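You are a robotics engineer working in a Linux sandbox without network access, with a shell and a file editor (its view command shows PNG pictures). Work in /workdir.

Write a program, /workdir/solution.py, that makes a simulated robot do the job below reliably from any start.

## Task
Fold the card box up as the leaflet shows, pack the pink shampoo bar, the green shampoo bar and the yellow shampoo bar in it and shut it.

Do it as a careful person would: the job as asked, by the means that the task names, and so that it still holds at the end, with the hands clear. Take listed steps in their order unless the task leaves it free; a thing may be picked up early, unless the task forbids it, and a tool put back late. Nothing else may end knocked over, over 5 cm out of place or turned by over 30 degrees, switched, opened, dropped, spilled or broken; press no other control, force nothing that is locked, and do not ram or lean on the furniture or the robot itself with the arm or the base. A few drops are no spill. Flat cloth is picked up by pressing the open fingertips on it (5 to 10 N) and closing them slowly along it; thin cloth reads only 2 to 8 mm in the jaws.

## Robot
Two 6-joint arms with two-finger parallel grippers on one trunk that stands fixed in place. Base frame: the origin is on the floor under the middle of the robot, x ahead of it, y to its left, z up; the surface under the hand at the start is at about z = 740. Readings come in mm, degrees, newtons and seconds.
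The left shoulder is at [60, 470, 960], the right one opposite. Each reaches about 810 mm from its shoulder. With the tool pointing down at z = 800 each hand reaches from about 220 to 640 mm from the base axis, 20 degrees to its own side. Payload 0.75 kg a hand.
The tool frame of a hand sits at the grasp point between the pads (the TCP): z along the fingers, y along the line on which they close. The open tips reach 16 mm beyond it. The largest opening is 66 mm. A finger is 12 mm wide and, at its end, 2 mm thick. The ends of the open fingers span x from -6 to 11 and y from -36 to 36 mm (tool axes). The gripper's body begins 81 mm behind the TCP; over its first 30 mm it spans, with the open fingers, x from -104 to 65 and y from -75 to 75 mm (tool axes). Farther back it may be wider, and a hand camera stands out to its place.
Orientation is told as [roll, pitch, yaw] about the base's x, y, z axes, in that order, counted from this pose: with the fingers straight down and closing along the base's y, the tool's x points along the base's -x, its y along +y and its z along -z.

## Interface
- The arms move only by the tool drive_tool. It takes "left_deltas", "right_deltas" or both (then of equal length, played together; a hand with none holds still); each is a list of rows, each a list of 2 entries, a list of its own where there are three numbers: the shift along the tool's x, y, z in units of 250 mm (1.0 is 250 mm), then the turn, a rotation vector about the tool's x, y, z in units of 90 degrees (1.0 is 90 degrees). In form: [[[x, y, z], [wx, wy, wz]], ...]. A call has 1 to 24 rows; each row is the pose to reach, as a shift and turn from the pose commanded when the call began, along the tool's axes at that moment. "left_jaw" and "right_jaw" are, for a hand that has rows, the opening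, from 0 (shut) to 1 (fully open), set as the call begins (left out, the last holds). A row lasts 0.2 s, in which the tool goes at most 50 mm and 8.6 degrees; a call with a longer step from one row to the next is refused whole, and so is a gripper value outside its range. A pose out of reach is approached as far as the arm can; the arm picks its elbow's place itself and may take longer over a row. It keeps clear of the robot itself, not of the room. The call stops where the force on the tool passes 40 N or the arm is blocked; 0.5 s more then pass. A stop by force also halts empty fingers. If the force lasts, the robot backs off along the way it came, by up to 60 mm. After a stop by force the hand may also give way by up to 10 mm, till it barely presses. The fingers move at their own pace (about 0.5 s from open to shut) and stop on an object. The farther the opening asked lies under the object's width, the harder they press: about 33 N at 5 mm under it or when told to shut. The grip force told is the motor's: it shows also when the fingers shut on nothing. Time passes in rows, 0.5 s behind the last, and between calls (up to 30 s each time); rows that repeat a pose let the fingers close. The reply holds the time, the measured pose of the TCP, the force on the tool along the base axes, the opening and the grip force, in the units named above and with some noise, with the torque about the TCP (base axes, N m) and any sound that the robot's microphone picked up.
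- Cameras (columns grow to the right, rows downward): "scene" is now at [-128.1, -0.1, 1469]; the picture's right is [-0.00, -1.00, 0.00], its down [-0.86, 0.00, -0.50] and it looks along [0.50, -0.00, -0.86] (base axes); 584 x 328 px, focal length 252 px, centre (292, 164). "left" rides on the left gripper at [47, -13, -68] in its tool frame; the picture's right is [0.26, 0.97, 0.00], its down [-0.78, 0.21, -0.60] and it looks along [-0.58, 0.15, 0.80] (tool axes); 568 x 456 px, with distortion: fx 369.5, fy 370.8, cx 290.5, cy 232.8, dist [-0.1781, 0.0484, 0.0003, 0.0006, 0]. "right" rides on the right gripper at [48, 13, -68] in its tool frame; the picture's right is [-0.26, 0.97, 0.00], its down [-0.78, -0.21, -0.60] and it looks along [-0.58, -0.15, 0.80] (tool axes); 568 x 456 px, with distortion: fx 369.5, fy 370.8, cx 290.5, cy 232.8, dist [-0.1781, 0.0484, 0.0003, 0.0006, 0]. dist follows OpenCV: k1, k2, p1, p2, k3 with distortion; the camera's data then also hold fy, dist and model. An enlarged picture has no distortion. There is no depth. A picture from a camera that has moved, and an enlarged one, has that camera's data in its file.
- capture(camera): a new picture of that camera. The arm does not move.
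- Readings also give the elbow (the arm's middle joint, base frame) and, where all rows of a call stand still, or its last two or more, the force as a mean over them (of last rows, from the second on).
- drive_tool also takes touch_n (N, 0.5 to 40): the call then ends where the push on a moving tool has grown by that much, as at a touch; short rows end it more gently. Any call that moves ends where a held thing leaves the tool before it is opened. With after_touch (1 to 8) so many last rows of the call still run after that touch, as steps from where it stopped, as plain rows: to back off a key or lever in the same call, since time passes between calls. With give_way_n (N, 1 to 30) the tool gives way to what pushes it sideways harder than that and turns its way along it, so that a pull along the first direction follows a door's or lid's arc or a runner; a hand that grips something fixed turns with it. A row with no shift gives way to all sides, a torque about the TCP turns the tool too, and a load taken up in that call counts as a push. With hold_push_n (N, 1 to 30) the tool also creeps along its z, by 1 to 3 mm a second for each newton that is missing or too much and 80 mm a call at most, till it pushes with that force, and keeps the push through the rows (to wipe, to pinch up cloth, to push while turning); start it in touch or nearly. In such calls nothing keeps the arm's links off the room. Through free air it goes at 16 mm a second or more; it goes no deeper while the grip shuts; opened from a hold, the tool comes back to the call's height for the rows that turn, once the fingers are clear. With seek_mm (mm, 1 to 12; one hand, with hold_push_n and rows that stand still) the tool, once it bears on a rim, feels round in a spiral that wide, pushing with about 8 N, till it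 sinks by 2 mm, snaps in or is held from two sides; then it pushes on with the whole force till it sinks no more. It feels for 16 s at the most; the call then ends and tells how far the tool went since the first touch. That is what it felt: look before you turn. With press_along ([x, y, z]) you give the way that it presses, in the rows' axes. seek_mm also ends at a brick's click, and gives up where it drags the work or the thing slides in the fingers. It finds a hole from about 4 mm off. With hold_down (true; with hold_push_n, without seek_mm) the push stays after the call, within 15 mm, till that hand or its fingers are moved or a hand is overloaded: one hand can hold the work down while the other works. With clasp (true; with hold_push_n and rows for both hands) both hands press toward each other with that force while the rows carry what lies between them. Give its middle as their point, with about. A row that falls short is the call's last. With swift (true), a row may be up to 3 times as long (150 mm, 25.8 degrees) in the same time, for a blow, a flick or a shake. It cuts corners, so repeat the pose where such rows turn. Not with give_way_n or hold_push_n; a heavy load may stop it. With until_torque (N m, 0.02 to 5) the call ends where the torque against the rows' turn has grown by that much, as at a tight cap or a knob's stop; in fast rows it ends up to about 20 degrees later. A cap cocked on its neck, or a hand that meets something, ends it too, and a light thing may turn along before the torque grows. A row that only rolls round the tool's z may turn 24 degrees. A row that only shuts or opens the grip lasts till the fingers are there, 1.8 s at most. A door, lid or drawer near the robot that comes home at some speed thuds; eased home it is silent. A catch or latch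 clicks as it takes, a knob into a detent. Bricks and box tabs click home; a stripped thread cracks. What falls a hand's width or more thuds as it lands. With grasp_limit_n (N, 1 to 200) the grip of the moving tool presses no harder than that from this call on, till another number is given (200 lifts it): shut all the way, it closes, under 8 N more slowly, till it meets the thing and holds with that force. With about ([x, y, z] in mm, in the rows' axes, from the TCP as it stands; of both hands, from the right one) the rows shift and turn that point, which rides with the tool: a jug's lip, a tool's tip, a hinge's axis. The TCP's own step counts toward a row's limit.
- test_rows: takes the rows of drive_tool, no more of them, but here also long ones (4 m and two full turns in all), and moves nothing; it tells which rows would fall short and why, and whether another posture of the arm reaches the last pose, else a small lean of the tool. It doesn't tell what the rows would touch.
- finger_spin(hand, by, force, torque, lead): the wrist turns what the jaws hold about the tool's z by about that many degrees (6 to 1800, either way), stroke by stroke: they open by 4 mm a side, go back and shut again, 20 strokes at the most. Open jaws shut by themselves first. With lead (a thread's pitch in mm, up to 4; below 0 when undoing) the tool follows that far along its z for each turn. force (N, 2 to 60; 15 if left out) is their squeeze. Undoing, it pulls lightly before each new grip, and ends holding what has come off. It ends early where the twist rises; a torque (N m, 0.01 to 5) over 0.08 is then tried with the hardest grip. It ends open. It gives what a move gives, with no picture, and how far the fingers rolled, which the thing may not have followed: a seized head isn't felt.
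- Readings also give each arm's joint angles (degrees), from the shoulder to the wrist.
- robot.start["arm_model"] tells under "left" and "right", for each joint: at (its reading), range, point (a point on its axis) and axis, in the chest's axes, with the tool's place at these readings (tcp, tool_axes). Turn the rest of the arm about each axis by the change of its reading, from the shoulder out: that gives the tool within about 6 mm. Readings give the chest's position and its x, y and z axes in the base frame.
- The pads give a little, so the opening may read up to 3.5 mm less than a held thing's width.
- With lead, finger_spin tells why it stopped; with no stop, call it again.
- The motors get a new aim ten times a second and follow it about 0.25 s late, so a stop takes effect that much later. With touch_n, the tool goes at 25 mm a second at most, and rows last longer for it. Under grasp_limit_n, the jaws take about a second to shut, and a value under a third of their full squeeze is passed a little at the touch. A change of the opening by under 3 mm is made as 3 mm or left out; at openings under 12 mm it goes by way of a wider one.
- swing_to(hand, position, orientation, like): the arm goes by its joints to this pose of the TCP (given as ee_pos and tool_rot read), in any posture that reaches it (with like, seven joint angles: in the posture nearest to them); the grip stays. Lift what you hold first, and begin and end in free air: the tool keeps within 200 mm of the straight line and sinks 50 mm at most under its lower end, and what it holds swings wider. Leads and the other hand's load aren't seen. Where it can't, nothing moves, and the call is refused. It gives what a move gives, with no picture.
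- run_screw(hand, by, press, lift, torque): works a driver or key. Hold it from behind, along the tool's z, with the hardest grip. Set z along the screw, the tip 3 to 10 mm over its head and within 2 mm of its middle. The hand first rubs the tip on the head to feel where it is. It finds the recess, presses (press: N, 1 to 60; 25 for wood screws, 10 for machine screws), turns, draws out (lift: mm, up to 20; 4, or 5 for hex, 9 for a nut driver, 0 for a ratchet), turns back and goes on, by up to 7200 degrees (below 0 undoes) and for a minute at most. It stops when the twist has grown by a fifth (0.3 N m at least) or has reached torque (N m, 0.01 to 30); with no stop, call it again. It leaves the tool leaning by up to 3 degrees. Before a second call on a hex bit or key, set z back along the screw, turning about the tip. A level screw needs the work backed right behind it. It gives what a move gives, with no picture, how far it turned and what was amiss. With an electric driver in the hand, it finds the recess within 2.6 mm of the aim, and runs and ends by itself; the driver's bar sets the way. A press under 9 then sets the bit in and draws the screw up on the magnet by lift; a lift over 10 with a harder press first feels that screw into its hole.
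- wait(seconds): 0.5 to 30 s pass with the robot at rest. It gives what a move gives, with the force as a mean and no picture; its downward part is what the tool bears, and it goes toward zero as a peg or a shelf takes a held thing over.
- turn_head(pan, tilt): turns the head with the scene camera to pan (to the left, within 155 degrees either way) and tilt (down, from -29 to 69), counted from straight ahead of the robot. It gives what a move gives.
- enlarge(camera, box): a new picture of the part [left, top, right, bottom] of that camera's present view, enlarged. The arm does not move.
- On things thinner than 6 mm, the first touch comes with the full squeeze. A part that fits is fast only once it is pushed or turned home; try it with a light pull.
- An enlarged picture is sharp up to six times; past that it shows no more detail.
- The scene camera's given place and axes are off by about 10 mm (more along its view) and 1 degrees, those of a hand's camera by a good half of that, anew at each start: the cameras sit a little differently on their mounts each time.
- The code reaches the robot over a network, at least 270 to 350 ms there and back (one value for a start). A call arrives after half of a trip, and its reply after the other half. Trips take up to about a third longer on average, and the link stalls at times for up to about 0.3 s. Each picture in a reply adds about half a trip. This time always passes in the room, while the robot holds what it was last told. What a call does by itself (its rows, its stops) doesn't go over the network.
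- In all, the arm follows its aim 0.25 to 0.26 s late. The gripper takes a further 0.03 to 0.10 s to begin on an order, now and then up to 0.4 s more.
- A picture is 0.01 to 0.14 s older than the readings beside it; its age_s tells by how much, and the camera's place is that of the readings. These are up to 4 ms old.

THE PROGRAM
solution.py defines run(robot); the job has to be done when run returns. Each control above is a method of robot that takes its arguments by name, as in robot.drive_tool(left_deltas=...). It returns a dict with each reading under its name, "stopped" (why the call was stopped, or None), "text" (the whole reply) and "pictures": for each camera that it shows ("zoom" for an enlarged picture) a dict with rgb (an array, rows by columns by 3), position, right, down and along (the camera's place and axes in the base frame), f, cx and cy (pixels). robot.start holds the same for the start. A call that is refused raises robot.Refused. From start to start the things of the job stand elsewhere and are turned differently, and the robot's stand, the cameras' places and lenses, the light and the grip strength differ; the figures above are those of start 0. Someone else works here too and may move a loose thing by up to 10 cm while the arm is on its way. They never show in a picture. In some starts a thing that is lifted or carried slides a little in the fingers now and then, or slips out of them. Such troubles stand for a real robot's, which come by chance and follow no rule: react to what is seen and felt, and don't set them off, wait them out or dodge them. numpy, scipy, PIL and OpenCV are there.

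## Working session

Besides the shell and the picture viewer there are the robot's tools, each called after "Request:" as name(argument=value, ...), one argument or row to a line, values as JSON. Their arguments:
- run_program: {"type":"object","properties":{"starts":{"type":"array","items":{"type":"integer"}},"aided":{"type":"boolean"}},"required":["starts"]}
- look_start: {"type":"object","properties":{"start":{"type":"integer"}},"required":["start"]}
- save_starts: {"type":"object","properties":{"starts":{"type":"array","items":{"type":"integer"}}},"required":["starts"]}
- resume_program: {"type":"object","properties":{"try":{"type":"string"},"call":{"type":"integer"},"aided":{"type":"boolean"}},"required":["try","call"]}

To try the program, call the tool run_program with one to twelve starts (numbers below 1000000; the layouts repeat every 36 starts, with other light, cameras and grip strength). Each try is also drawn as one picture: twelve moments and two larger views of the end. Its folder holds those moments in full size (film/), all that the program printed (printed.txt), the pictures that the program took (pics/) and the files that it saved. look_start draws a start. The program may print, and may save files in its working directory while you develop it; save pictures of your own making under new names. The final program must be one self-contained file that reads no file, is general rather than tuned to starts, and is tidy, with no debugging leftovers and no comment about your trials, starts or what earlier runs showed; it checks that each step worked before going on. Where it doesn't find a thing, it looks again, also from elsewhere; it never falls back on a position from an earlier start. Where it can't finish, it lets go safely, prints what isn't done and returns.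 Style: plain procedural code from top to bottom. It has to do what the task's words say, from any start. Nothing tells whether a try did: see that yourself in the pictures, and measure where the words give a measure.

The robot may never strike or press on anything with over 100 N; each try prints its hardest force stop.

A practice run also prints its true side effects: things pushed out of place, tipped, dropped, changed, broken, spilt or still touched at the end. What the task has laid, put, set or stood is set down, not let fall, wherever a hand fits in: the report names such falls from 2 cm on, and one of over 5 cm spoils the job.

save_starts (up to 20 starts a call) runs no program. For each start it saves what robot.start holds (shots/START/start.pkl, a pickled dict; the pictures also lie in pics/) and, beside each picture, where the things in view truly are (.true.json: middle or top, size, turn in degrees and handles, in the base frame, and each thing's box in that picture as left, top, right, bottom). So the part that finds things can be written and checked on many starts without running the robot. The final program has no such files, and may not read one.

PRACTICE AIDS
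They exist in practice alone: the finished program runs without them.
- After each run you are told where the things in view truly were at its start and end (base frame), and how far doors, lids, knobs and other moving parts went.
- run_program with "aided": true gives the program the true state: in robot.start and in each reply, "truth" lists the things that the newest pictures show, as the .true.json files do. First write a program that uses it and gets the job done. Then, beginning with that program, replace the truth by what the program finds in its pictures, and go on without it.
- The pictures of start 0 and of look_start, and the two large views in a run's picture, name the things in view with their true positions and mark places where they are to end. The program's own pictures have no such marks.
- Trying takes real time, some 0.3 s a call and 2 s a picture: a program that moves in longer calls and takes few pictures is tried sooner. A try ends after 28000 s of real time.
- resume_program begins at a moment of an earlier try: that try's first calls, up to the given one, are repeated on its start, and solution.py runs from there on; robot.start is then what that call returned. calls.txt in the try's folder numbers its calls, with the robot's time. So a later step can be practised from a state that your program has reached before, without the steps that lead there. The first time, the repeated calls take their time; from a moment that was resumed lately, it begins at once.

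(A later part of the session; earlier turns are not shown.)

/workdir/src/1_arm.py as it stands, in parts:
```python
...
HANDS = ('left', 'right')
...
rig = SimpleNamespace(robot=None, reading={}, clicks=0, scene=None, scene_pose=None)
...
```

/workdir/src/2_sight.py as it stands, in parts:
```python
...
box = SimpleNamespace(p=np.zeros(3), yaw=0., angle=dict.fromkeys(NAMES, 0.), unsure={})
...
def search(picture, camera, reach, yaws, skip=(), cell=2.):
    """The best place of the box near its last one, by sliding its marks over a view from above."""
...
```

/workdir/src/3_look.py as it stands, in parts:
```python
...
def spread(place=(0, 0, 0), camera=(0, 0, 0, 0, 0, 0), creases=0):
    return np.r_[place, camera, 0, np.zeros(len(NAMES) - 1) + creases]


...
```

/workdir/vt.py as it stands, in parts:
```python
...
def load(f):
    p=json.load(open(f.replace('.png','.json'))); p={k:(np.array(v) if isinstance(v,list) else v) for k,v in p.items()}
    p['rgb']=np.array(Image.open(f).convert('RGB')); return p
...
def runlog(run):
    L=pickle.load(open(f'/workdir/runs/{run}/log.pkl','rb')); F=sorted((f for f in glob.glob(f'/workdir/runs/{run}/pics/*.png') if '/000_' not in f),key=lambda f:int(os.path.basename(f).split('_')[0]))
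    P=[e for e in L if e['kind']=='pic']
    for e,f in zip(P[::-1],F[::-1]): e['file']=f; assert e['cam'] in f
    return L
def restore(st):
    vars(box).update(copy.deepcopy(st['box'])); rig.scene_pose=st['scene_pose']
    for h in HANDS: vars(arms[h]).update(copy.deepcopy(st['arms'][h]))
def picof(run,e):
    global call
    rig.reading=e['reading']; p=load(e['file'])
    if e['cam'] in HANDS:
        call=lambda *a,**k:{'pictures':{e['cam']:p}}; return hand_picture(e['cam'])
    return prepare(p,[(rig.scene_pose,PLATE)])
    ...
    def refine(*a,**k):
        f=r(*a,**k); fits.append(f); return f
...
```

View /workdir/m.png

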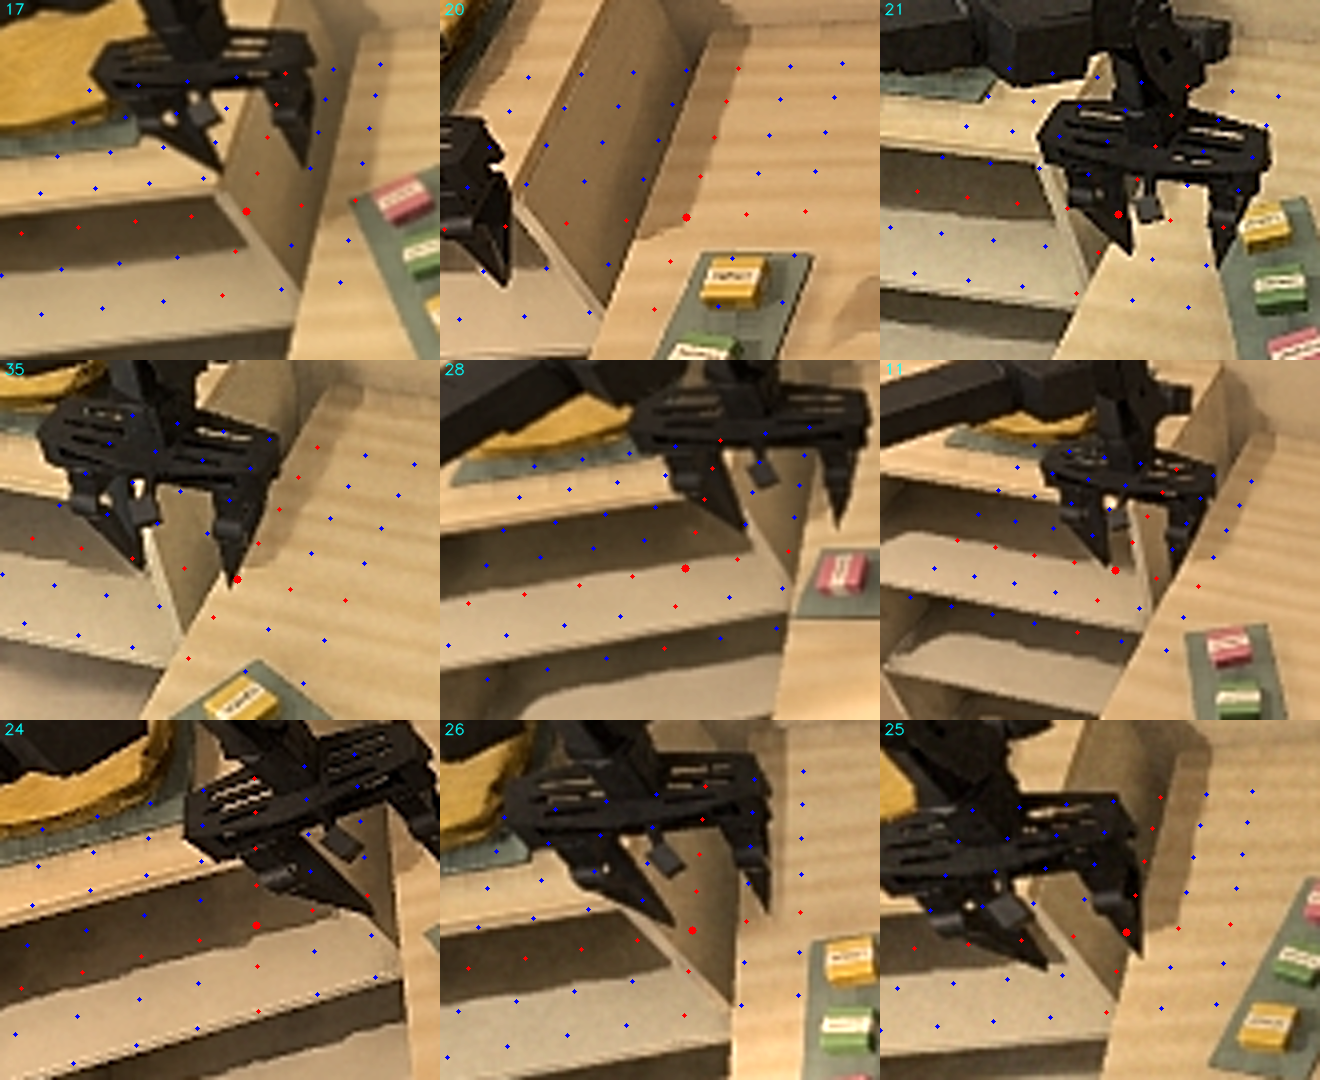

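```bash
cd /workdir
cat src/4_fold.py
```

```text
# ---------------------------------------------------------------- working at a crease

def crease_at(hand, u, v, outward, facing=None):
    """A hand's way of working at a crease.  Its fingers close across the crease; the outer one is on
    the side of the panel that folds.  facing, if given, is the way that the tool's x should point."""
    crease = SimpleNamespace(hand=hand, origin=on_box(u, v, 0), out=along_box(*outward), side=1)
    x = tilted(crease, 0)[:, 0]
    wanted = along_box(*facing) if facing else SHOULDER[hand] - crease.origin
    if x @ wanted < 0:
        crease.side = -1
    return crease


def tilted(crease, tilt):
    """The tool's axes, tilted so that the fingers point outward."""
    return axes(crease.out * sin(tilt) - UP * cos(tilt), crease.side * crease.out)


def inner_tip(crease, x, z, tilt, opening):
    """The pose with the inner fingertip at x outward from the crease and z over the table."""
    return tips_at(crease.origin + crease.out * x + UP * z, tilted(crease, tilt), -crease.side, opening)


def outer_tip(crease, x, z, tilt, opening):
    return tips_at(crease.origin + crease.out * x + UP * z, tilted(crease, tilt), crease.side, opening)


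def tip_place(crease, which):
    """Where the inner (-1) or outer (1) fingertip is: outward from the crease, and over the table."""
    d = fingertip(crease.hand, which * crease.side) - crease.origin
    return vec(d @ crease.out, d[2])


def force(crease, outward, up):
    return crease.out * outward + UP * up


def turned(angle, x, z=0):
    """A point (x outward, z up) of a panel after the panel has turned about its crease."""
    return vec(x * cos(angle) - z * sin(angle), x * sin(angle) + z * cos(angle))


HINGE = vec(0, CARD / 2)


# ---------------------------------------------------------------- moving the box over the table

job = SimpleNamespace(near=0., far=0., obstacles=np.zeros((0, 3)), first_side=0, slots={})
WHOLE, BUILT = (-145, 145, -172, 290, 0), (-104, 104, -80, 290, 0)


def intrusion(p, yaw, room):
    """How deep the board, the bars or the far end of the free table reach into the room that a step
    needs: rectangles (u, u, v, v, height under which things do no harm)."""
    depth = max(0, corners(p, yaw)[:, 0].max() - job.far)
    u, v, z = ((job.obstacles - p) @ rot(UP * yaw)).T
    for u0, u1, v0, v1, height in room:
        depth += np.min([u - u0, u1 - u, v - v0, v1 - v], axis=0)[z > height].max(initial=0)
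    return depth


def carried(goal, p, yaw):
    """A pose at the box, were the box moved to another place."""
    R = rot(UP * (yaw - box.yaw))
    return p + R @ (goal[0] - box.p), R @ goal[1]


def choose_place(wish, poses, room, yaws):
    """The place nearest to a wish where the hands reach these poses and there is room, and its cost."""
    def cost(place):
        p, yaw = place
        stays = 25 * (p is box.p)
        return np.linalg.norm(p[:2] - wish) + 3 * abs(wrap(yaw - 180)) + 20 * intrusion(p, yaw, room) - stays

    def works(place):
        moved = [(hand, *carried(goal, *place)) for hand, goal in poses]
        tips = [p + R @ (0, side * OPEN / 2, TIP) for _, p, R in moved for side in (1, -1)]
        return (all(tip[0] > job.near or tip[2] > TABLE + 15 for tip in tips)
                and all(comfortable(*goal) for goal in moved))

    nearest = max(290, 10 * int(job.near / 10) + 50)
    places = [(vec(x, y, TABLE), yaw) for x in range(nearest, 490, 10) for y in range(-330, 0, 10) for yaw in yaws]
    costs = sorted((cost(place), k) for k, place in enumerate(places + [(box.p, box.yaw)]))
    for value, k in costs:
        place = places[k] if k < len(places) else (box.p, box.yaw)
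        if works(place):
            return value, place
    return np.inf, None


def lean_on(hand, point, toward, lean, push, facing=None):
    """Hold the card down with the shut fingers, which point down and along the box direction toward."""
    crease = crease_at(hand, *point, toward, facing)
    travel(hand, inner_tip(crease, 0, 75, lean, 0), jaw=0, grasp_limit_n=200)
    go(hand, inner_tip(crease, 0, 11, lean, 0))
    press(hand, inner_tip(crease, 0, CARD, lean, 0), push)


def drag(hand, start, by):
    """Slide a thing over the table under a light press at a point of its top."""
    def tip(at):
        outward = (at - SHOULDER[hand]) * (1, 1, 0)
        lean = np.clip(np.linalg.norm(outward) / 6 - 75, 0, 26 if hand == 'right' else 42)
        return tips_at(at, axes(unit(outward) * sin(lean) - UP * cos(lean), np.cross(UP, outward)))

    travel(hand, tip(start + 72 * UP), jaw=0, grasp_limit_n=200)
    go(hand, tip(start + 8 * UP))
    press(hand, tip(start), 7)
    drive(hand, [tip(at) for at in np.linspace(start, start + 1.05 * by, 6)[1:]], push=5 * unit(by) - 7 * UP,
          step=15, hold=1)
    rise(hand, 90)


def side_pinch(s, v, facing, radius=24):
    angle = box.angle['side', s]
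    return inner_tip(crease_at('right', 96.5 * s, v, (s, 0), (0, facing)), *HINGE + turned(angle, radius), angle - 90, 0)


def carry(p, yaw):
    """Take a raised side by its faces and slide the box to a place.  A half turn goes in two parts,
    with the lid passing on the robot's side."""
    turn = wrap(yaw - box.yaw - 80) + 80
    if turn > 110:
        carry((box.p + p) / 2, box.yaw + turn / 2)
        look()
        return carry(p, yaw)
    ways = []
    for swerve, s, facing, v in itertools.product((0, 25), (1, -1), (1, -1), (30, -20)):
        hold, places = side_pinch(s, v, facing), []
        for share in np.linspace(0, 1, 11)[1:]:
            at, toward = box.p + (p - box.p) * share, box.yaw + turn * share
            over = max(0, corners(at, toward)[:, 0].max() - job.far - 10)
            places.append((at + vec(swerve * sin(180 * share) - over * (share < 1), 0, 0), toward))
        path = [carried((hold[0] + 2 * UP, hold[1]), *place) for place in places]
        if box.angle['side', s] > 60 and all(comfortable('right', *goal) for goal in [hold] + path):
            rolls = [inverse('right', *goal)[5] for goal in [hold] + path]
            if np.abs(rolls).max() < 170 and np.abs(np.diff(rolls)).max() < 90:
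                ways.append((np.abs(rolls).mean() - v + 10 * swerve, side_pinch(s, v, facing, 85), hold, path))
    if not ways:
        raise Trouble('there is no way to move the box')
    _, hover, hold, path = min(ways, key=lambda way: way[0])
    travel('right', hover, jaw=36, grasp_limit_n=200)
    go('right', hold)
    grip('right', 0, 4)
    if not 1 < width('right') < 6:
        raise Trouble('the side was missed')
    drive('right', path + [carried(hold, p, yaw)], step=20, turn=5, hold=1)
    box.p, box.yaw = p, yaw
    grip('right', 30, 2)
    rise('right', 70)


def bring(wish, poses, room):
    """Put the box where the next step can be done, unless it is there already."""
    look()
    handle = max((-1, 1), key=lambda s: box.angle['side', s] > 60)
    _, place = choose_place(wish, poses + [('right', side_pinch(handle, 30, 1))], room, range(160, 211, 10))
    if not place:
        raise Trouble('there is no place for the next step')
    if place[0] is not box.p:
        carry(*place)
        look()


# ---------------------------------------------------------------- folding a panel up with one hand
#
# The inner fingertip holds the card down beside the crease.  The outer pad is shut against the
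# panel's edge, and the hand tilts about the inner tip, which lifts the edge by friction.  The card
# springs part of the way back, so it takes a few strokes; the last one shuts the fingers on the
# upright panel and bends it far enough over to stay square.

def depth_on_pad(length, inset, angle, tilt):
    return length * sin(angle - tilt) - inset * sin(tilt) - CARD / 2 * cos(tilt)


def span(length, inset, angle, tilt):
    """The opening between an inner tip inset from the crease and the edge of a panel at this angle."""
    return (turned(angle - tilt, length, -CARD / 2)[0] + inset * cos(tilt) - CARD / 2 * sin(tilt)
            - .105 * max(0, depth_on_pad(length, inset, angle, tilt)))


def feel_level(crease, inset):
    """Stand the inner tip on the card and the outer one on the table.  Returns height and tilt."""
    hand, push = crease.hand, force(crease, 0, -19)
    go(hand, inner_tip(crease, -inset, 9, 2, OPEN))
    press(hand, inner_tip(crease, -inset, CARD, 2, OPEN), 19)
    card = tip_place(crease, -1)[1]
    go(hand, outer_tip(crease, OPEN - inset, card - 2.5, -4.5, OPEN), push=push, hold=1, turn=2.5)
    table = tip_place(crease, 1)[1]
    tilt = level = np.degrees((table - card) / OPEN) + .35
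    for _ in range(3):
        go(hand, inner_tip(crease, -inset, card, tilt, OPEN), push=push, hold=1, turn=1.5)
        inner, outer = tip_place(crease, -1)[1], tip_place(crease, 1)[1]
        if -.1 < outer - table < .9 and inner - card < .3:
            break
        tilt += level - np.degrees((outer - inner) / OPEN)
    return card, tilt


def stroke(crease, length, angle, top, curl):
    """One stroke on a panel that stands at this angle."""
    hand = crease.hand
    if angle < 6:
        inset = 56 - length
        travel(hand, inner_tip(crease, -inset, 70, 2, OPEN), jaw=OPEN, grasp_limit_n=200)
        z, level = feel_level(crease, inset)
        angle, top = 0, min(top, 29)
    else:
        inset, level = min(31, 62 - turned(angle, length, -CARD / 2)[0]), 1
        opening = min(OPEN, span(length, inset, angle, level) + 8)
        travel(hand, inner_tip(crease, -inset, 70, level, OPEN), jaw=OPEN, grasp_limit_n=200)
        go(hand, inner_tip(crease, -inset, 9, level, OPEN))
        if opening < OPEN:
            go(hand, inner_tip(crease, -inset, 9, level, opening), jaw=opening, hold=1)
        press(hand, inner_tip(crease, -inset, CARD, level, opening), 19)
        z = tip_place(crease, -1)[1]
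    go(hand, inner_tip(crease, -inset, z, level, span(length, inset, angle, level)), jaw=0, grasp_limit_n=9,
       push=force(crease, -1.5, -19), hold=6, still=True)
    inset = width(hand) - span(length, 0, angle, level)
    crease.origin = crease.origin + crease.out * (tip_place(crease, -1)[0] + inset)
    depth = max(1, depth_on_pad(length, inset, angle, level))

    def lifted(tilt):
        return np.degrees(np.arcsin(min(1, (depth + inset * sin(tilt) + CARD / 2 * cos(tilt)) / length)))

    def opening_at(tilt):
        return span(length, inset, tilt + min(62, lifted(tilt)), tilt) - tilt / 20

    drive(hand, [inner_tip(crease, -inset, z, tilt, opening_at(tilt)) for tilt in np.linspace(level, top, 15)[1:]],
          jaw=opening_at(top) - 7, push=force(crease, -3, -19), hold=1)
    opening = width(hand)
    if curl and angle > 35 and (lifted(top) > 55 or opening < opening_at(top) - 6):
        while opening > curl + 1 and width(hand) < opening + 4:
            opening = max(curl, opening - 6)
            go(hand, inner_tip(crease, -inset, z, top, opening + 1), jaw=opening - 2, grasp_limit_n=22,
               push=force(crease, -5, -17), hold=1, still=True)
    call('wait', seconds=3)
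    first = min(OPEN, width(hand) + 4)
    for opening in np.linspace(first, OPEN, int((OPEN - first + 11.5) / 12) + 1):
        go(hand, inner_tip(crease, -inset, z, top, opening), jaw=opening, push=force(crease, 0, -9), still=True)
    drive(hand, [inner_tip(crease, -inset, 30, top, OPEN), inner_tip(crease, 8 - inset, 70, 0, OPEN)])


def stroke_poses(u, v, outward, length, top):
    """The poses of a stroke that ask most of the right arm."""
    crease = crease_at('right', u, v, outward)
    return ([('right', inner_tip(crease, length - 54, CARD, -5, OPEN))]
            + [('right', inner_tip(crease, -31, CARD, top - less, 30)) for less in (0, 8, 16)])


def look_at_crease(u, v, outward):
    R = tilted(crease_at('right', u, v, outward), 0)
    look(*[((u + outward[0] * x, v + outward[1] * x, 15), rot(UP * turn) @ R) for x, turn in ((10, 0), (30, 20))])


def fold_up(name, u, v, outward, length, target, top, curl):
    """Stroke a panel until it stands at the target angle, or nearly so after several full strokes."""
    full = 0
    for _ in range(10):
        angle = box.angle[name]
        if angle >= target - 1.5 * full:
            return
        full += angle > target - 10
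        expect(sweep(name, max(-2, angle - 16), min(108, angle + 70)))
        for ear in hanging_on([name]) - {name}:
            if angle > 30:
                expect(sweep(ear, -14, 0))
        stroke(crease_at('right', u, v, outward), length, angle, top, curl)
        look_at_crease(u, v, outward)
    raise Trouble(f'the panel stays at {box.angle[name]:.0f} degrees')


def side_poses(s):
    return stroke_poses(96.5 * s, 0, (s, 0), 45, 42)


def raise_side(s):
    fold_up(('side', s), 96.5 * s, 0, (s, 0), 45, 86.5, 42, 5)


def raise_first_side():
    """Slide the blank to where one of its sides can be raised, and raise that."""
    look()
    plans = []
    for s in (1, -1):
        cost, place = choose_place((340, -200), side_poses(s), [WHOLE], [box.yaw])
        plans.append((cost + 50 * (along_box(s, 0)[0] < 0) - 3 * box.angle['side', s], s, place))
    _, job.first_side, place = min(plans, key=lambda plan: plan[0])
    if not place:
        raise Trouble('there is no place to begin')
    if place[0] is not box.p:
        drag('right', on_box(0, 20, CARD), place[0] - box.p)
        box.p = place[0]
        look()
    raise_side(job.first_side)


def raise_other_side():
    """With the first side as a handle, turn the blank square for the other."""
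    bring((375, -215), side_poses(-job.first_side), [WHOLE])
    raise_side(-job.first_side)


# ---------------------------------------------------------------- the four ears

EARS = [('back ear', -1), ('front ear', -1), ('back ear', 1), ('front ear', 1)]
EAR_GOAL = {'back ear': 90, 'front ear': 88.5}


def ear_pose(ear, angle, height, flip):
    """The pose that pinches an ear by its faces, from above, when it stands at this angle."""
    s, end = ear[1], 1 if ear[0] == 'back ear' else -1
    up = along_box(s * cos(89), 0, sin(89))
    out = along_box(0, end) * cos(angle) + along_box(-s * sin(89), 0, cos(89)) * sin(angle)
    return tips_at(on_box(96.5 * s, 68.2 * end, CARD / 2) + up * height + out * 38, axes(-up, np.cross(-up, flip * out)))


def turn_ear(ear, farthest):
    """Pinch an ear, turn it well past square, and let it go where it is to stand."""
    def room(flip):
        poses = [ear_pose(ear, angle, 37, flip) for angle in np.linspace(-10, 168, 16)]
        least = min(leeway('right', *goal) for goal in poses)
        smooth = least > 0 and np.abs(np.diff([inverse('right', *goal) for goal in poses], axis=0)).max() < 40
        return min(12, least) + flip / 10 if smooth else -99

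    flip, start, goal = max((1, -1), key=room), box.angle[ear], EAR_GOAL[ear[0]]
    expect(sweep(ear, start - 16, 104))
    travel('right', ear_pose(ear, start, 78, flip), jaw=30, grasp_limit_n=200)
    go('right', ear_pose(ear, start, 37, flip))
    grip('right', 0, 4)
    if width('right') > 1:
        for a, b, rest in ((start, farthest, 15), (farthest, goal, 0)):
            arc = np.linspace(a, b, int(abs(b - a) / 7) + 2)[1:]
            drive('right', [ear_pose(ear, angle, 37, flip) for angle in arc], turn=8, hold=rest)
        box.angle[ear] = goal
        expect(sweep(ear, 56, 104))
    grip('right', 20, 2)
    rise('right', 50)


def fold_ears():
    """The left hand holds the blank down while the right one turns the ears in."""
    holder = inner_tip(crease_at('left', -10, -155, (0, 1)), 0, CARD, 32, 0)
    poses = [('right', ear_pose(ear, angle, 37, 1)) for ear in EARS for angle in (0, 80, 160)]
    bring((372, -215), poses + [('left', holder)], [WHOLE, (-45, 25, -205, -150, 12)])
    lean_on('left', (-10, -155), (0, 1), 32, 14, (1, 0))
    farthest = {ear: 161 if ear[0] == 'back ear' else 156 for ear in EARS}
    for _ in range(4):
        amiss = [ear for ear in EARS if abs(box.angle[ear] - EAR_GOAL[ear[0]]) > 3.5]
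        if not amiss:
            rise('left', 80)
            park('left')
            return
        for ear in amiss:
            short = EAR_GOAL[ear[0]] - box.angle[ear]
            if 0 < short < 20:
                farthest[ear] = min(170, farthest[ear] + 1.7 * short)
            turn_ear(ear, farthest[ear] if short > 0 else 70 + 2 * short)
        look()
    raise Trouble('the ears do not stand square')
```

```bash
cd /workdir; export OMP_NUM_THREADS=1 OPENBLAS_NUM_THREADS=1; sed -n 40,60p vt.py; cat > t20.py <<'E'
from vt import *
for run,n in (('085_start6',364),('085_start9',378)):
    L=pickle.load(open(f'runs/{run}/log.pkl','rb'))
    for e in L:
        if e['kind']=='move' and n-3<=e['n']<=n and e['hand']=='left': print(run,e['n'],e['who'],e['q'].round(1),e['offset'].round(1),e['est'])
for r in sorted(glob.glob('runs/085*/log.pkl')):
    L=pickle.load(open(r,'rb')); st=[e for e in L if e['kind']=='step' and e['k']==1][0]['state']
    print(r[5:-8],*[(st['arms'][h]['offset'].round(1),st['arms'][h]['mount'].round(1)) for h in HANDS])
E
python3 t20.py; cat > t21.py <<'E'
from vt import *
run='085_start11'; L=runlog(run); P=[e for e in L if e['kind']=='pic' and e['n']<240]
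for e in P:
    if e['cam']=='zoom': print(e['n'],'zoom',e['state']['box']['p'].round(1),round(e['state']['box']['yaw'],1),e['T']['card box']['centre'],e['T']['card box']['yaw'],[e['state']['arms'][h]['offset'].round(1) for h in HANDS])
E
python3 t21.py
```

```text
    if e['cam'] in HANDS:
        call=lambda *a,**k:{'pictures':{e['cam']:p}}; return hand_picture(e['cam'])
    return prepare(p,[(rig.scene_pose,PLATE)])
def true_state(e):
    b=e['T']['card box']; return vec(*b['centre'][:2],TABLE),b['yaw'],{n:(e['T'].get(TN[n],{}).get('now',0) if n!='base' else 0) for n in NAMES}
def reobserve(run,e):
    "repeat an observation; returns picture, ok, last fit"
    global refine
    restore(e['state']); q=picof(run,e); fits=[]; r=refine
    def refine(*a,**k):
        f=r(*a,**k); fits.append(f); return f
    try: ok=observe(q,*e['observe'])
    finally: refine=r
    return q,ok,fits
085_start6 361 roll_over:1355 [62.  67.6 33.4 -2.4 83.4 62.3] [-1.  -0.1  0.3  3.4 -2.2 -1.9] (array([ 354.4, -100.1,  740. ]), np.float64(179.9609329936098))
085_start6 362 roll_over:1358 [59.2 53.1 62.9  5.5 56.4 56.4] [-1.  -0.1  0.3  3.4 -2.2 -1.9] (array([ 354.4, -100.1,  740. ]), np.float64(179.9609329936098))
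085_start6 363 roll_over:1359 [62.  67.5 33.6 -2.8 84.2 62.3] [-1.  -0.1  0.3  3.4 -2.2 -1.9] (array([ 354.4, -100.1,  740. ]), np.float64(179.9609329936098))
085_start6 364 roll_over:1363 [62.  67.3 32.2 -2.8 85.8 62.3] [-1.  -0.1  0.3  3.4 -2.2 -1.9] (array([ 354.4, -100.1,  740. ]), np.float64(179.9609329936098))
085_start9 375 roll_over:1351 [61.4 60.2 44.2  1.  73.8 61.3] [ 1.   0.2 -0.2 -1.5 -0.   1.4] (array([ 352.6, -101.3,  740. ]), np.float64(180.08749956754593))
085_start9 376 roll_over:1353 [62.2 67.6 32.2 -2.3 84.6 62.6] [ 1.   0.2 -0.2 -1.5 -0.   1.4] (array([ 352.6, -101.3,  740. ]), np.float64(180.08749956754593))
085_start9 377 roll_over:1355 [62.2 67.8 33.1 -2.3 83.5 62.6] [ 1.   0.2 -0.2 -1.5 -0.   1.4] (array([ 352.6, -101.3,  740. ]), np.float64(180.08749956754593))
085_start9 378 roll_over:1358 [59.7 54.  60.9  5.4 57.5 57.2] [ 1.   0.2 -0.2 -1.5 -0.   1.4] (array([ 352.6, -101.3,  740. ]), np.float64(180.08749956754593))
085_start10 (array([ 0. ,  0. ,  0. , -0.8,  0.1,  0.7]), array([ 4. ,  4.1,  0.7, -0.3, -0.2, -0.1])) (array([-0.7, -0.1, -0.1,  2.3, -0.1, -2.9]), array([-8.4,  1.4, -3.3, -0.2, -0.4, -0.3]))
085_start11 (array([-0.2,  0.2, -0.2,  0.5,  0.9, -0.7]), array([-3.7,  8.4,  0.9, -0.2,  0. , -0.1])) (array([-0.2, -0.1,  0. ,  0.2,  0.8, -0.9]), array([-7.4, -0.5,  3.5,  0. , -0.8, -0.1]))
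085_start17 (array([-0.8,  0.1, -0.3, -0. ,  1.3, -2.4]), array([-3.3,  5.1,  2.4, -0.8, -0.2,  0.1])) (array([ 0.6, -0.3,  0.1,  0.8, -2.3,  2.3]), array([ 3.2, -3.7, -2.4, -0.1, -0.2,  0.2]))
085_start2 (array([-1.9,  0.1, -0.1,  5.7, -0. ,  0.1]), array([ 0.5,  5.6, -5. ,  0. ,  0.1, -0.1])) (array([ 0.2, -0.2,  0.4, -2.2,  0.1,  1.4]), array([ 7.9, -0.3, -7.4,  0. ,  0.2,  0.1]))
085_start28 (array([ 1.1,  0.6, -0.3, -4.8,  3.9, -1.7]), array([-7.5,  1.6, 17. , -0.5, -0.4,  0.1])) (array([-1.3, -1.2,  0.8,  6. ,  0.9,  0.8]), array([ 7.2,  1.4, -9. ,  0.6, -0.2,  0.1]))
085_start3 (array([ 1. ,  0.4, -0.4, -3.1,  1.4, -1.9]), array([ 8. , -5.1, -3. ,  0. , -0.4,  0.2])) (array([ 1. , -0.1, -0.1, -1.2,  0. , -3.6]), array([-7.7,  6.4,  2.4, -0.2, -0.4, -0.4]))
085_start31 (array([ 1.2,  0.1, -0.3, -2.4,  0.6,  3.1]), array([ 5.7, -1.7, -8. ,  0.1,  0.3, -0.2])) (array([ 0.5,  0.2,  0.1, -0.9,  1.4,  3.4]), array([-1.9, -0.4, -2. , -0.2,  0. ,  0.2]))
085_start4 (array([-1. ,  0.2, -0.7,  2.8, -1.6,  0.5]), array([-4. , -3.1,  1.5, -0.3,  0.3,  0. ])) (array([-0.9, -0.4,  0.4,  1.4, -2.4, -3.3]), array([ 5.4, -1.1, -9.8, -0.2, -0.1, -0.1]))
085_start5 (array([-0.5, -0.1,  0.3,  1.2,  1.7, -0.3]), array([ 7.4,  0.6,  0.4, -0.4, -0.1, -0. ])) (array([-0.5, -0.3,  0.4,  1.3,  1.7, -4.3]), array([-1.7, -5.9, -2.9, -0.5, -0.2, -0.1]))
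085_start6 (array([-1. , -0.1,  0.3,  3.4, -2.2, -1.9]), array([ 0.7, -5.7, -4. ,  0.1,  1.1,  0.2])) (array([-0.9, -0.2,  0.3,  0.4,  0.3,  2.7]), array([ 0.3, -1.3,  0.1, -0.1, -0.5,  0.2]))
085_start8 (array([-0.7, -0.2, -0.1,  1.7, -0.2,  1.1]), array([-2.1, -0.2,  1.6, -0.1,  0.3, -0.1])) (array([-2. , -0.6,  0.5,  4.4,  0.1,  1.9]), array([ 2.5, -0.7, -1.4,  0.4,  0. ,  0.1]))
085_start9 (array([ 1. ,  0.2, -0.2, -1.5, -0. ,  1.4]), array([-11.7,   3.5,   9.3,  -0.1,  -0.2,  -0.1])) (array([ 1. ,  0.1,  0.5, -2.6,  0.2,  2. ]), array([-5.3, -0.9, -4.3,  0. , -0.2,  0.1]))
7 zoom [ 380. -130.  740.] 0.0 [411.0, -40.0, 741.0] -161.0 [array([0., 0., 0., 0., 0., 0.]), array([0., 0., 0., 0., 0., 0.])]
8 zoom [388. -34. 740.] 198.0 [411.0, -40.0, 741.0] -161.0 [array([0., 0., 0., 0., 0., 0.]), array([0., 0., 0., 0., 0., 0.])]
59 zoom [419.7 -43.2 740. ] 199.4 [411.0, -40.0, 741.0] -161.0 [array([0., 0., 0., 0., 0., 0.]), array([0., 0., 0., 0., 0., 0.])]
62 zoom [ 380. -130.  740.] 199.4 [411.0, -40.0, 741.0] -161.0 [array([0., 0., 0., 0., 0., 0.]), array([0., 0., 0., 0., 0., 0.])]
63 zoom [388. -30. 740.] 198.0 [411.0, -40.0, 741.0] -161.0 [array([0., 0., 0., 0., 0., 0.]), array([0., 0., 0., 0., 0., 0.])]
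114 zoom [419.7 -42.9 740. ] 199.3 [411.0, -40.0, 741.0] -161.0 [array([0., 0., 0., 0., 0., 0.]), array([0., 0., 0., 0., 0., 0.])]
117 zoom [ 380. -130.  740.] 199.3 [411.0, -40.0, 741.0] -161.0 [array([0., 0., 0., 0., 0., 0.]), array([0., 0., 0., 0., 0., 0.])]
118 zoom [388. -30. 740.] 198.0 [411.0, -40.0, 741.0] -161.0 [array([0., 0., 0., 0., 0., 0.]), array([0., 0., 0., 0., 0., 0.])]
169 zoom [419.6 -42.8 740. ] 199.3 [411.0, -40.0, 741.0] -161.0 [array([0., 0., 0., 0., 0., 0.]), array([0., 0., 0., 0., 0., 0.])]
176 zoom [ 380. -130.  740.] 199.3 [411.0, -40.0, 741.0] -161.0 [array([0., 0., 0., 0., 0., 0.]), array([0., 0., 0., 0., 0., 0.])]
177 zoom [388. -30. 740.] 198.0 [411.0, -40.0, 741.0] -161.0 [array([0., 0., 0., 0., 0., 0.]), array([0., 0., 0., 0., 0., 0.])]
228 zoom [419.7 -43.  740. ] 199.4 [411.0, -40.0, 741.0] -161.0 [array([0., 0., 0., 0., 0., 0.]), array([0., 0., 0., 0., 0., 0.])]
229 zoom [409.  -39.5 740. ] 199.0 [411.0, -40.0, 741.0] -161.0 [array([-0.2,  0.2, -0.2,  0.5,  0.9, -0.7]), array([-0.2, -0.1,  0. ,  0.2,  0.8, -0.9])]
230 zoom [409.  -39.5 740. ] 199.0 [411.0, -40.0, 741.0] -161.0 [array([-0.2,  0.2, -0.2,  0.5,  0.9, -0.7]), array([-0.2, -0.1,  0. ,  0.2,  0.8, -0.9])]
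238 zoom [ 340. -200.  740.] 199.0 [347.0, -192.0, 741.0] -158.0 [array([-0.2,  0.2, -0.2,  0.5,  0.9, -0.7]), array([-0.2, -0.1,  0. ,  0.2,  0.8, -0.9])]
```

```bash
cd /workdir; export OMP_NUM_THREADS=1 OPENBLAS_NUM_THREADS=1; python3 mv.py 085_start9 360 379 F T I box | cut -c1-120;  python3 mv.py 085_start6 350 364 F T I box | cut -c1-120; cat > t21.py <<'E'
from vt import *
for run in sorted(glob.glob('runs/085*')):
    run=run[5:]; L=runlog(run); P=[e for e in L if e['kind']=='pic' and e['cam']=='zoom'][1:3]; F=[]
    for e in P:
        restore(e['state']); q=picof(run,e); p,yaw=search(q,rig.scene_pose,24,box.yaw+np.arange(-4,4.1)); f=refine(q,rig.scene_pose,p,yaw,box.angle,spread((30,30,3),(15,15,15,1,1,1))); F.append(f)
    a,b=F; print(run,(a.eye[1].T@a.eye[0]-b.eye[1].T@b.eye[0]).round(1),(a.p-b.p).round(1),round(a.yaw-b.yaw,1),'q %.2f %.2f'%(a.quality,b.quality))
E
python3 t21.py
```

```text
360 l glance:865       tip  126 -118 152.4 err   1   1 -1.2 w 66.0 f  0 F 0 T 68 I nan box -4 -1 -0 t0
362 l stand_front:1316 tip   13 -150  80.0 err  -2   0  0.6 w 34.0 f  0 F 0 T 68 I 1 box -2 -1 -0 t0
363 l stand_front:1317 tip   14 -125  23.1 err  -1   1 -0.4 w 34.0 f  0 F 0 T 68 I 1 box -2 -1 -0 t0
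364 l stand_front:1318 tip   14 -125  21.7 err  -1   1 -1.8 w  2.0 f 26 F -0 T 68 I -0 box -2 -1 -0 t0
365 l stand_front:1319 tip   14 -103  58.2 err  -1  -2  0.9 w  2.0 f 26 F 37 T 59 I -1 box -2 -1 -0 t3
366 l stand_front:1321 tip   14 -117  39.9 err  -1   1 -0.7 w  2.0 f 26 F 22 T 61 I -1 box -2 -1 -0 t0
367 l stand_front:1322 tip   15 -118  39.9 err   0  -1 -0.7 w 66.0 f  0 F 17 T 60 I -1 box -2 -1 -0 t0
368 l stand_front:1327 tip   15  -82  23.9 err   0  -1 -1.3 w 66.0 f  0 F 17 T 60 I -1 box -2 -1 -0 t0
369 l stand_front:1329 tip   15  -48  53.4 err  -0  -0 -1.4 w 66.0 f  0 F 88 T 60 I -1 box -2 -1 -0 t0
370 l roll_over:1343   tip   15  -51  58.4 err   0   1 -0.8 w 66.0 f  0 F 91 T 60 I -1 box -2 -1 -0 t0
371 l roll_over:1344   tip   15  -55  54.8 err  -0   2  2.4 w 48.6 f  2 F 91 T 60 I -1 box -2 -0 1 t0
372 l roll_over:1349   tip   16  -52  43.9 err   1   2  0.7 w 44.0 f  1 F 91 T 74 I 2 box -2 -0 1 t0
373 l roll_over:1349   tip   16  -53  35.6 err   1   1 -2.6 w 40.8 f  0 F 90 T 92 I 4 box -2 -0 1 t0
374 l roll_over:1349   tip   17  -54  30.0 err   2   1 -3.4 w 37.8 f  0 F 91 T 98 I 12 box -2 -0 1 t0
375 l roll_over:1351   tip   20  -56  13.3 err   4  -2 -13.3 w 38.2 f  1 F 91 T 99 I 41 box -2 -0 1 t0
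376 l roll_over:1353   tip   20  -59   6.4 err   5   4 -6.7 w 27.6 f  5 F 90 T 98 I 57 box -2 -0 1 t0
377 l roll_over:1355   tip   20  -60   6.2 err   5   4 -0.6 w 25.4 f 25 F 89 T 96 I 61 box -2 -0 1 t0
378 l roll_over:1358   tip   20  -61   9.4 err   5   2  0.2 w 21.6 f 21 F 89 T 94 I 65 box -2 -0 1 t0
379 l let_go:1795      tip   19  -58  12.7 err  -1   3  3.3 w 35.8 f  0 F 88 T 95 I 48 box -2 -0 1 t0
350 l stand_front:1322 tip   14 -119  41.8 err  -1  -2  1.1 w 65.9 f  0 F 17 T 63 I -1 box 6 -4 1 t0
351 l stand_front:1327 tip   13  -84  25.4 err  -2  -3  0.1 w 65.9 f  0 F 17 T 63 I -1 box 6 -4 1 t0
352 l stand_front:1329 tip   13  -48  54.3 err  -2  -1 -0.5 w 65.9 f  1 F 88 T 63 I -1 box 6 -4 1 t0
353 l stand_front:1336 tip   13  -47  55.2 err  -2  -0  0.3 w 65.9 f  1 F 90 T 63 I -1 box 6 -4 1 t0
354 l roll_over:1343   tip   13  -51  60.0 err  -2   1  0.7 w 65.9 f  1 F 91 T 63 I -1 box 6 -4 1 t0
355 l roll_over:1344   tip   14  -56  56.3 err  -0   1  3.8 w 48.5 f  1 F 91 T 63 I -1 box 6 -3 1 t0
356 l roll_over:1349   tip   15  -54  46.0 err  -0   1  2.7 w 44.0 f  1 F 91 T 72 I 1 box 6 -3 1 t0
357 l roll_over:1349   tip   15  -53  36.8 err   0   0 -1.5 w 41.1 f  1 F 91 T 89 I 4 box 6 -3 1 t0
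358 l roll_over:1349   tip   15  -54  29.5 err   0   0 -3.8 w 38.1 f  0 F 91 T 98 I 12 box 6 -3 1 t0
359 l roll_over:1351   tip   20  -56  12.6 err   4  -2 -14.1 w 38.5 f  1 F 91 T 99 I 41 box 6 -3 1 t0
360 l roll_over:1353   tip   20  -59   6.5 err   5   4 -6.6 w 27.4 f  9 F 90 T 98 I 57 box 6 -3 1 t0
361 l roll_over:1355   tip   20  -68   6.1 err   5  -3 -0.7 w  8.9 f 33 F 90 T 71 I 110 box 6 -3 1 t0
362 l roll_over:1358   tip   20  -67   5.3 err   5   1 -3.0 w 10.0 f 34 F 90 T 70 I 109 box 6 -3 1 t0
363 l roll_over:1359   tip   19  -70   4.6 err   4  -2 -2.5 w  8.9 f 33 F 90 T 82 I 99 box 6 -5 0 t0
364 l roll_over:1363   tip   17  -70  10.4 err   2  -3 -6.5 w 21.8 f  0 F 89 T 82 I 98 box 6 -5 0 t0
085_start10 [0.  0.  0.1] [0.1 0.  0. ] 0.0 q 0.95 0.95
085_start11 [  2.4  -2.5 -34.5] [  8.  -11.4   0. ] 0.6 q 0.94 0.34
085_start17 [ 0.  -0.  -0.1] [-0.1  0.5  0. ] -0.1 q 0.94 0.94
085_start2 [-0.1  0.  -0.2] [-0.  -0.5  0. ] -0.1 q 0.92 0.91
085_start28 [ 0.1  0.1 -0.1] [-0.6  2.1  0. ] 0.2 q 0.95 0.95
085_start3 [-0.  -0.1 -0.2] [ 0.  -0.1  0. ] -0.1 q 0.91 0.92
085_start31 [-0.  0. -0.] [-0.1  0.   0. ] -0.0 q 0.95 0.95
085_start4 [-0.  -0.  -0.5] [0.1 0.1 0. ] -0.0 q 0.91 0.91
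085_start5 [-0.  -0.1 -0.1] [-0.1  0.2  0. ] 0.0 q 0.90 0.91
085_start6 [-0.1 -0.  -0.4] [-0.9  0.4  0. ] 0.0 q 0.93 0.93
085_start8 [-0.1 -0.1  0.8] [ 0.4 -0.2  0. ] -0.0 q 0.93 0.93
085_start9 [-0.  -0.  -0.2] [ 0.1 -0.2  0. ] -0.1 q 0.95 0.95
```

```bash
cd /workdir; export OMP_NUM_THREADS=1 OPENBLAS_NUM_THREADS=1; cp -r src bak/src_085; grep -h -A3 "STEP 11" runs/085_start{31,8,3,4,9,10,11}/dbg.txt | grep OBS | cut -c1-100; grep -h -B1 "STEP 10" runs/085_start{31,8,3,4,9,10,11}/dbg.txt | grep OBS | cut -c1-100; cat ed.py; cat mock.py | head -60
```

```text
683 1567s OBS head ok 4 -1 -0.6 at 338,-56,181
685 1577s OBS left ok 4 1 -0.5 at 338,-56,181
717 1595s OBS head ok -4 -2 -0.3 at 329,-62,179
719 1605s OBS left ok -4 2 0.2 at 329,-62,179
750 1686s OBS head ok 2 -1 0.4 at 341,-55,182 B 30/25 L 4/16 P 72/58
752 1696s OBS left ok 2 1 0.3 at 341,-55,182 T 82/88 I 97/91 B 30/25 P 72/58
717 1644s OBS head ok -9 2 -0.3 at 319,-58,180
719 1654s OBS left ok -11 5 -0.4 at 319,-58,180
725 1653s OBS head ok 3 1 -0.2 at 338,-58,181
727 1663s OBS left ok 3 2 -0.2 at 338,-58,181
722 1654s OBS head ok -3 -0 0.2 at 333,-52,181 B 33/27 L 1/15 P 73/58
724 1664s OBS left ok -3 2 0.2 at 333,-52,181 T 82/89 I 97/90 B 33/27 P 73/58
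840 1858s OBS head ok 1 0 0.1 at 333,-59,180
842 1868s OBS left ok 1 3 0.1 at 333,-59,180
598 1425s OBS head ok 5 -0 -0.7 at 338,-56,181 B 35/38 L 2/-1 P 53/54
630 1463s OBS head ok -4 -2 -0.2 at 329,-63,179 B 36/39 L 2/-1 P 64/63
675 1575s OBS head ok 2 -2 0.5 at 341,-55,182 B 30/25 L 4/16 P 72/58
642 1527s OBS head ok -9 2 -0.3 at 319,-58,180 B 38/38 L 0/-1 P 60/61
650 1542s OBS head ok 4 1 -0.4 at 338,-58,181 B 37/39 L 1/-1 P 53/54
646 1536s OBS right ok -3 -3 0.0 at 333,-52,181 T 82/89 I 97/90 B 33/27 L 1/15 P 73/nan?
765 1744s OBS head ok 2 0 0.0 at 333,-59,180 B 37/39 L 1/-1 P 54/55
def edit(f,*pairs):
    "pairs: (old,new) or (from,upto,new)"
    s=open('/workdir/src/'+f).read()
    for p in pairs:
        if len(p)==3:
            assert s.count(p[0])==1,(f,p[0],s.count(p[0]))
            a=s.index(p[0]); b=s.index(p[1],a) if p[1] else len(s); s=s[:a]+p[2]+s[b:]
        else:
            assert s.count(p[0])==1,(f,p[0],s.count(p[0])); s=s.replace(*p)
    open('/workdir/src/'+f,'w').write(s)
"kinematic dry run of the whole job on the 36 layouts"
import vt,traceback
from vt import *
G=vt.__dict__; S=SimpleNamespace()
def things(s):
    T={}; B=[]
    for c in ('scene','left','right'):
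        for t in json.load(open(f'shots/{s}/pics/000_{c}.true.json'))['things']:
            if t['name']=='shampoo bar':
                if not any(np.allclose(t['centre'],b['centre'],atol=2) for b in B): B.append(t)
            else: T[t['name']]=t
    return T,B
def call(control,**a):
    for h in HANDS:
        if h+'_jaw' in a: S.w[h]=a[h+'_jaw']*OPEN
        if h+'_deltas' in a: S.t+=.2*len(a[h+'_deltas'])
    S.t+=.9; return {'stopped':None}
_plan=plan_rows
def plan_rows(hand,*a):
    rows=_plan(hand,*a); q0=arms[hand].q
    for _,(p,R),q,_ in rows:
        body=p+np.array([(0,75,-96),(0,-75,-96),(65,0,-81),(-65,0,-81)])@R.T
        if not np.all((body[:,0]>180)|(body[:,2]>850)): S.warn.add('plate@'+S.step)
        if np.abs(q-q0).max()>35: S.warn.add('jump%d@'%np.abs(q-q0).argmax()+S.step)
        q0=q
        hull=p+np.array([(x,y,z) for x in(-104,65) for y in(-75,75) for z in(-81,-111)]+[(0,0,16)])@R.T
        d=(hull-S.leaf[0])@S.leaf[1]
        if ((np.abs(d[:,0])<150)&(d[:,1]>(hull[:,2]-740)*.65)&(hull[:,2]<740+190)).any(): S.warn.add('leaflet@'+S.step)
    return rows
def width(h): return S.w[h] if S.w[h]>0 else S.hold
def observe(*a):
    for names,o in box.unsure.items():
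        n=names[0]; o=o.options
        if n=='front': box.angle.update(o[-1])
        elif n=='back': box.angle.update(o[-2] if 'flap' in names else dict(back=37,lid=0))
        elif n=='top': box.angle[n]=68 if o[-1][n]>60 else 14
        elif n=='flap': box.angle[n]=55
        elif n[0] in('side','wing'): a=box.angle[n]; box.angle[n]=18 if a<6 else 42 if a<30 else 88
    box.unsure={}; return True
_stroke=stroke
def stroke(c,length,angle,top,curl):
    S.hold=span(length,56-length if angle<6 else min(31,62-turned(angle,length,-1.5)[0]),angle,1); _stroke(c,length,angle,top,curl); S.hold=2
def find_bar(p,c,colour,foot=None):
    return SimpleNamespace(p=fingertip('left')-HOLD*UP,yaw=0) if foot else S.bars[colour]
_place=place_bar; _take=take_bar
def take_bar(*a): S.hold=50; return _take(*a)
def place_bar(colour,u,lean): _place(colour,u,lean); S.bars[colour].p=on_box(u,0,3); S.hold=2; S.out.append('l%d'%lean)
_choose=choose_place
def choose_place(wish,poses,room,yaws):
    v,pl=_choose(wish,poses,room,yaws)
    if pl and len(yaws)>1:
        i=intrusion(*pl,room); S.out.append(('.' if pl[0] is box.p else '%d,%d,%d'%(*pl[0][:2],pl[1]-180))+('!%d'%i if i>1 else ''))
    return v,pl
_drag=drag
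def drag(h,a,by):
    S.out.append('drag %d,%d'%tuple((a+by)[:2])); _drag(h,a,by)
    for b in S.bars.values():
        if h=='left' and np.linalg.norm((b.p-a)[:2])<5: b.p=b.p+by
G.update(is_shut=lambda:True,call=call,plan_rows=plan_rows,width=width,observe=observe,stroke=stroke,find_bar=find_bar,place_bar=place_bar,take_bar=take_bar,choose_place=choose_place,drag=drag,
  read_joints=lambda h:arms[h].q,scene_picture=lambda *a:None,seen_from_head=observe,look_now=lambda h:(None,None))
```

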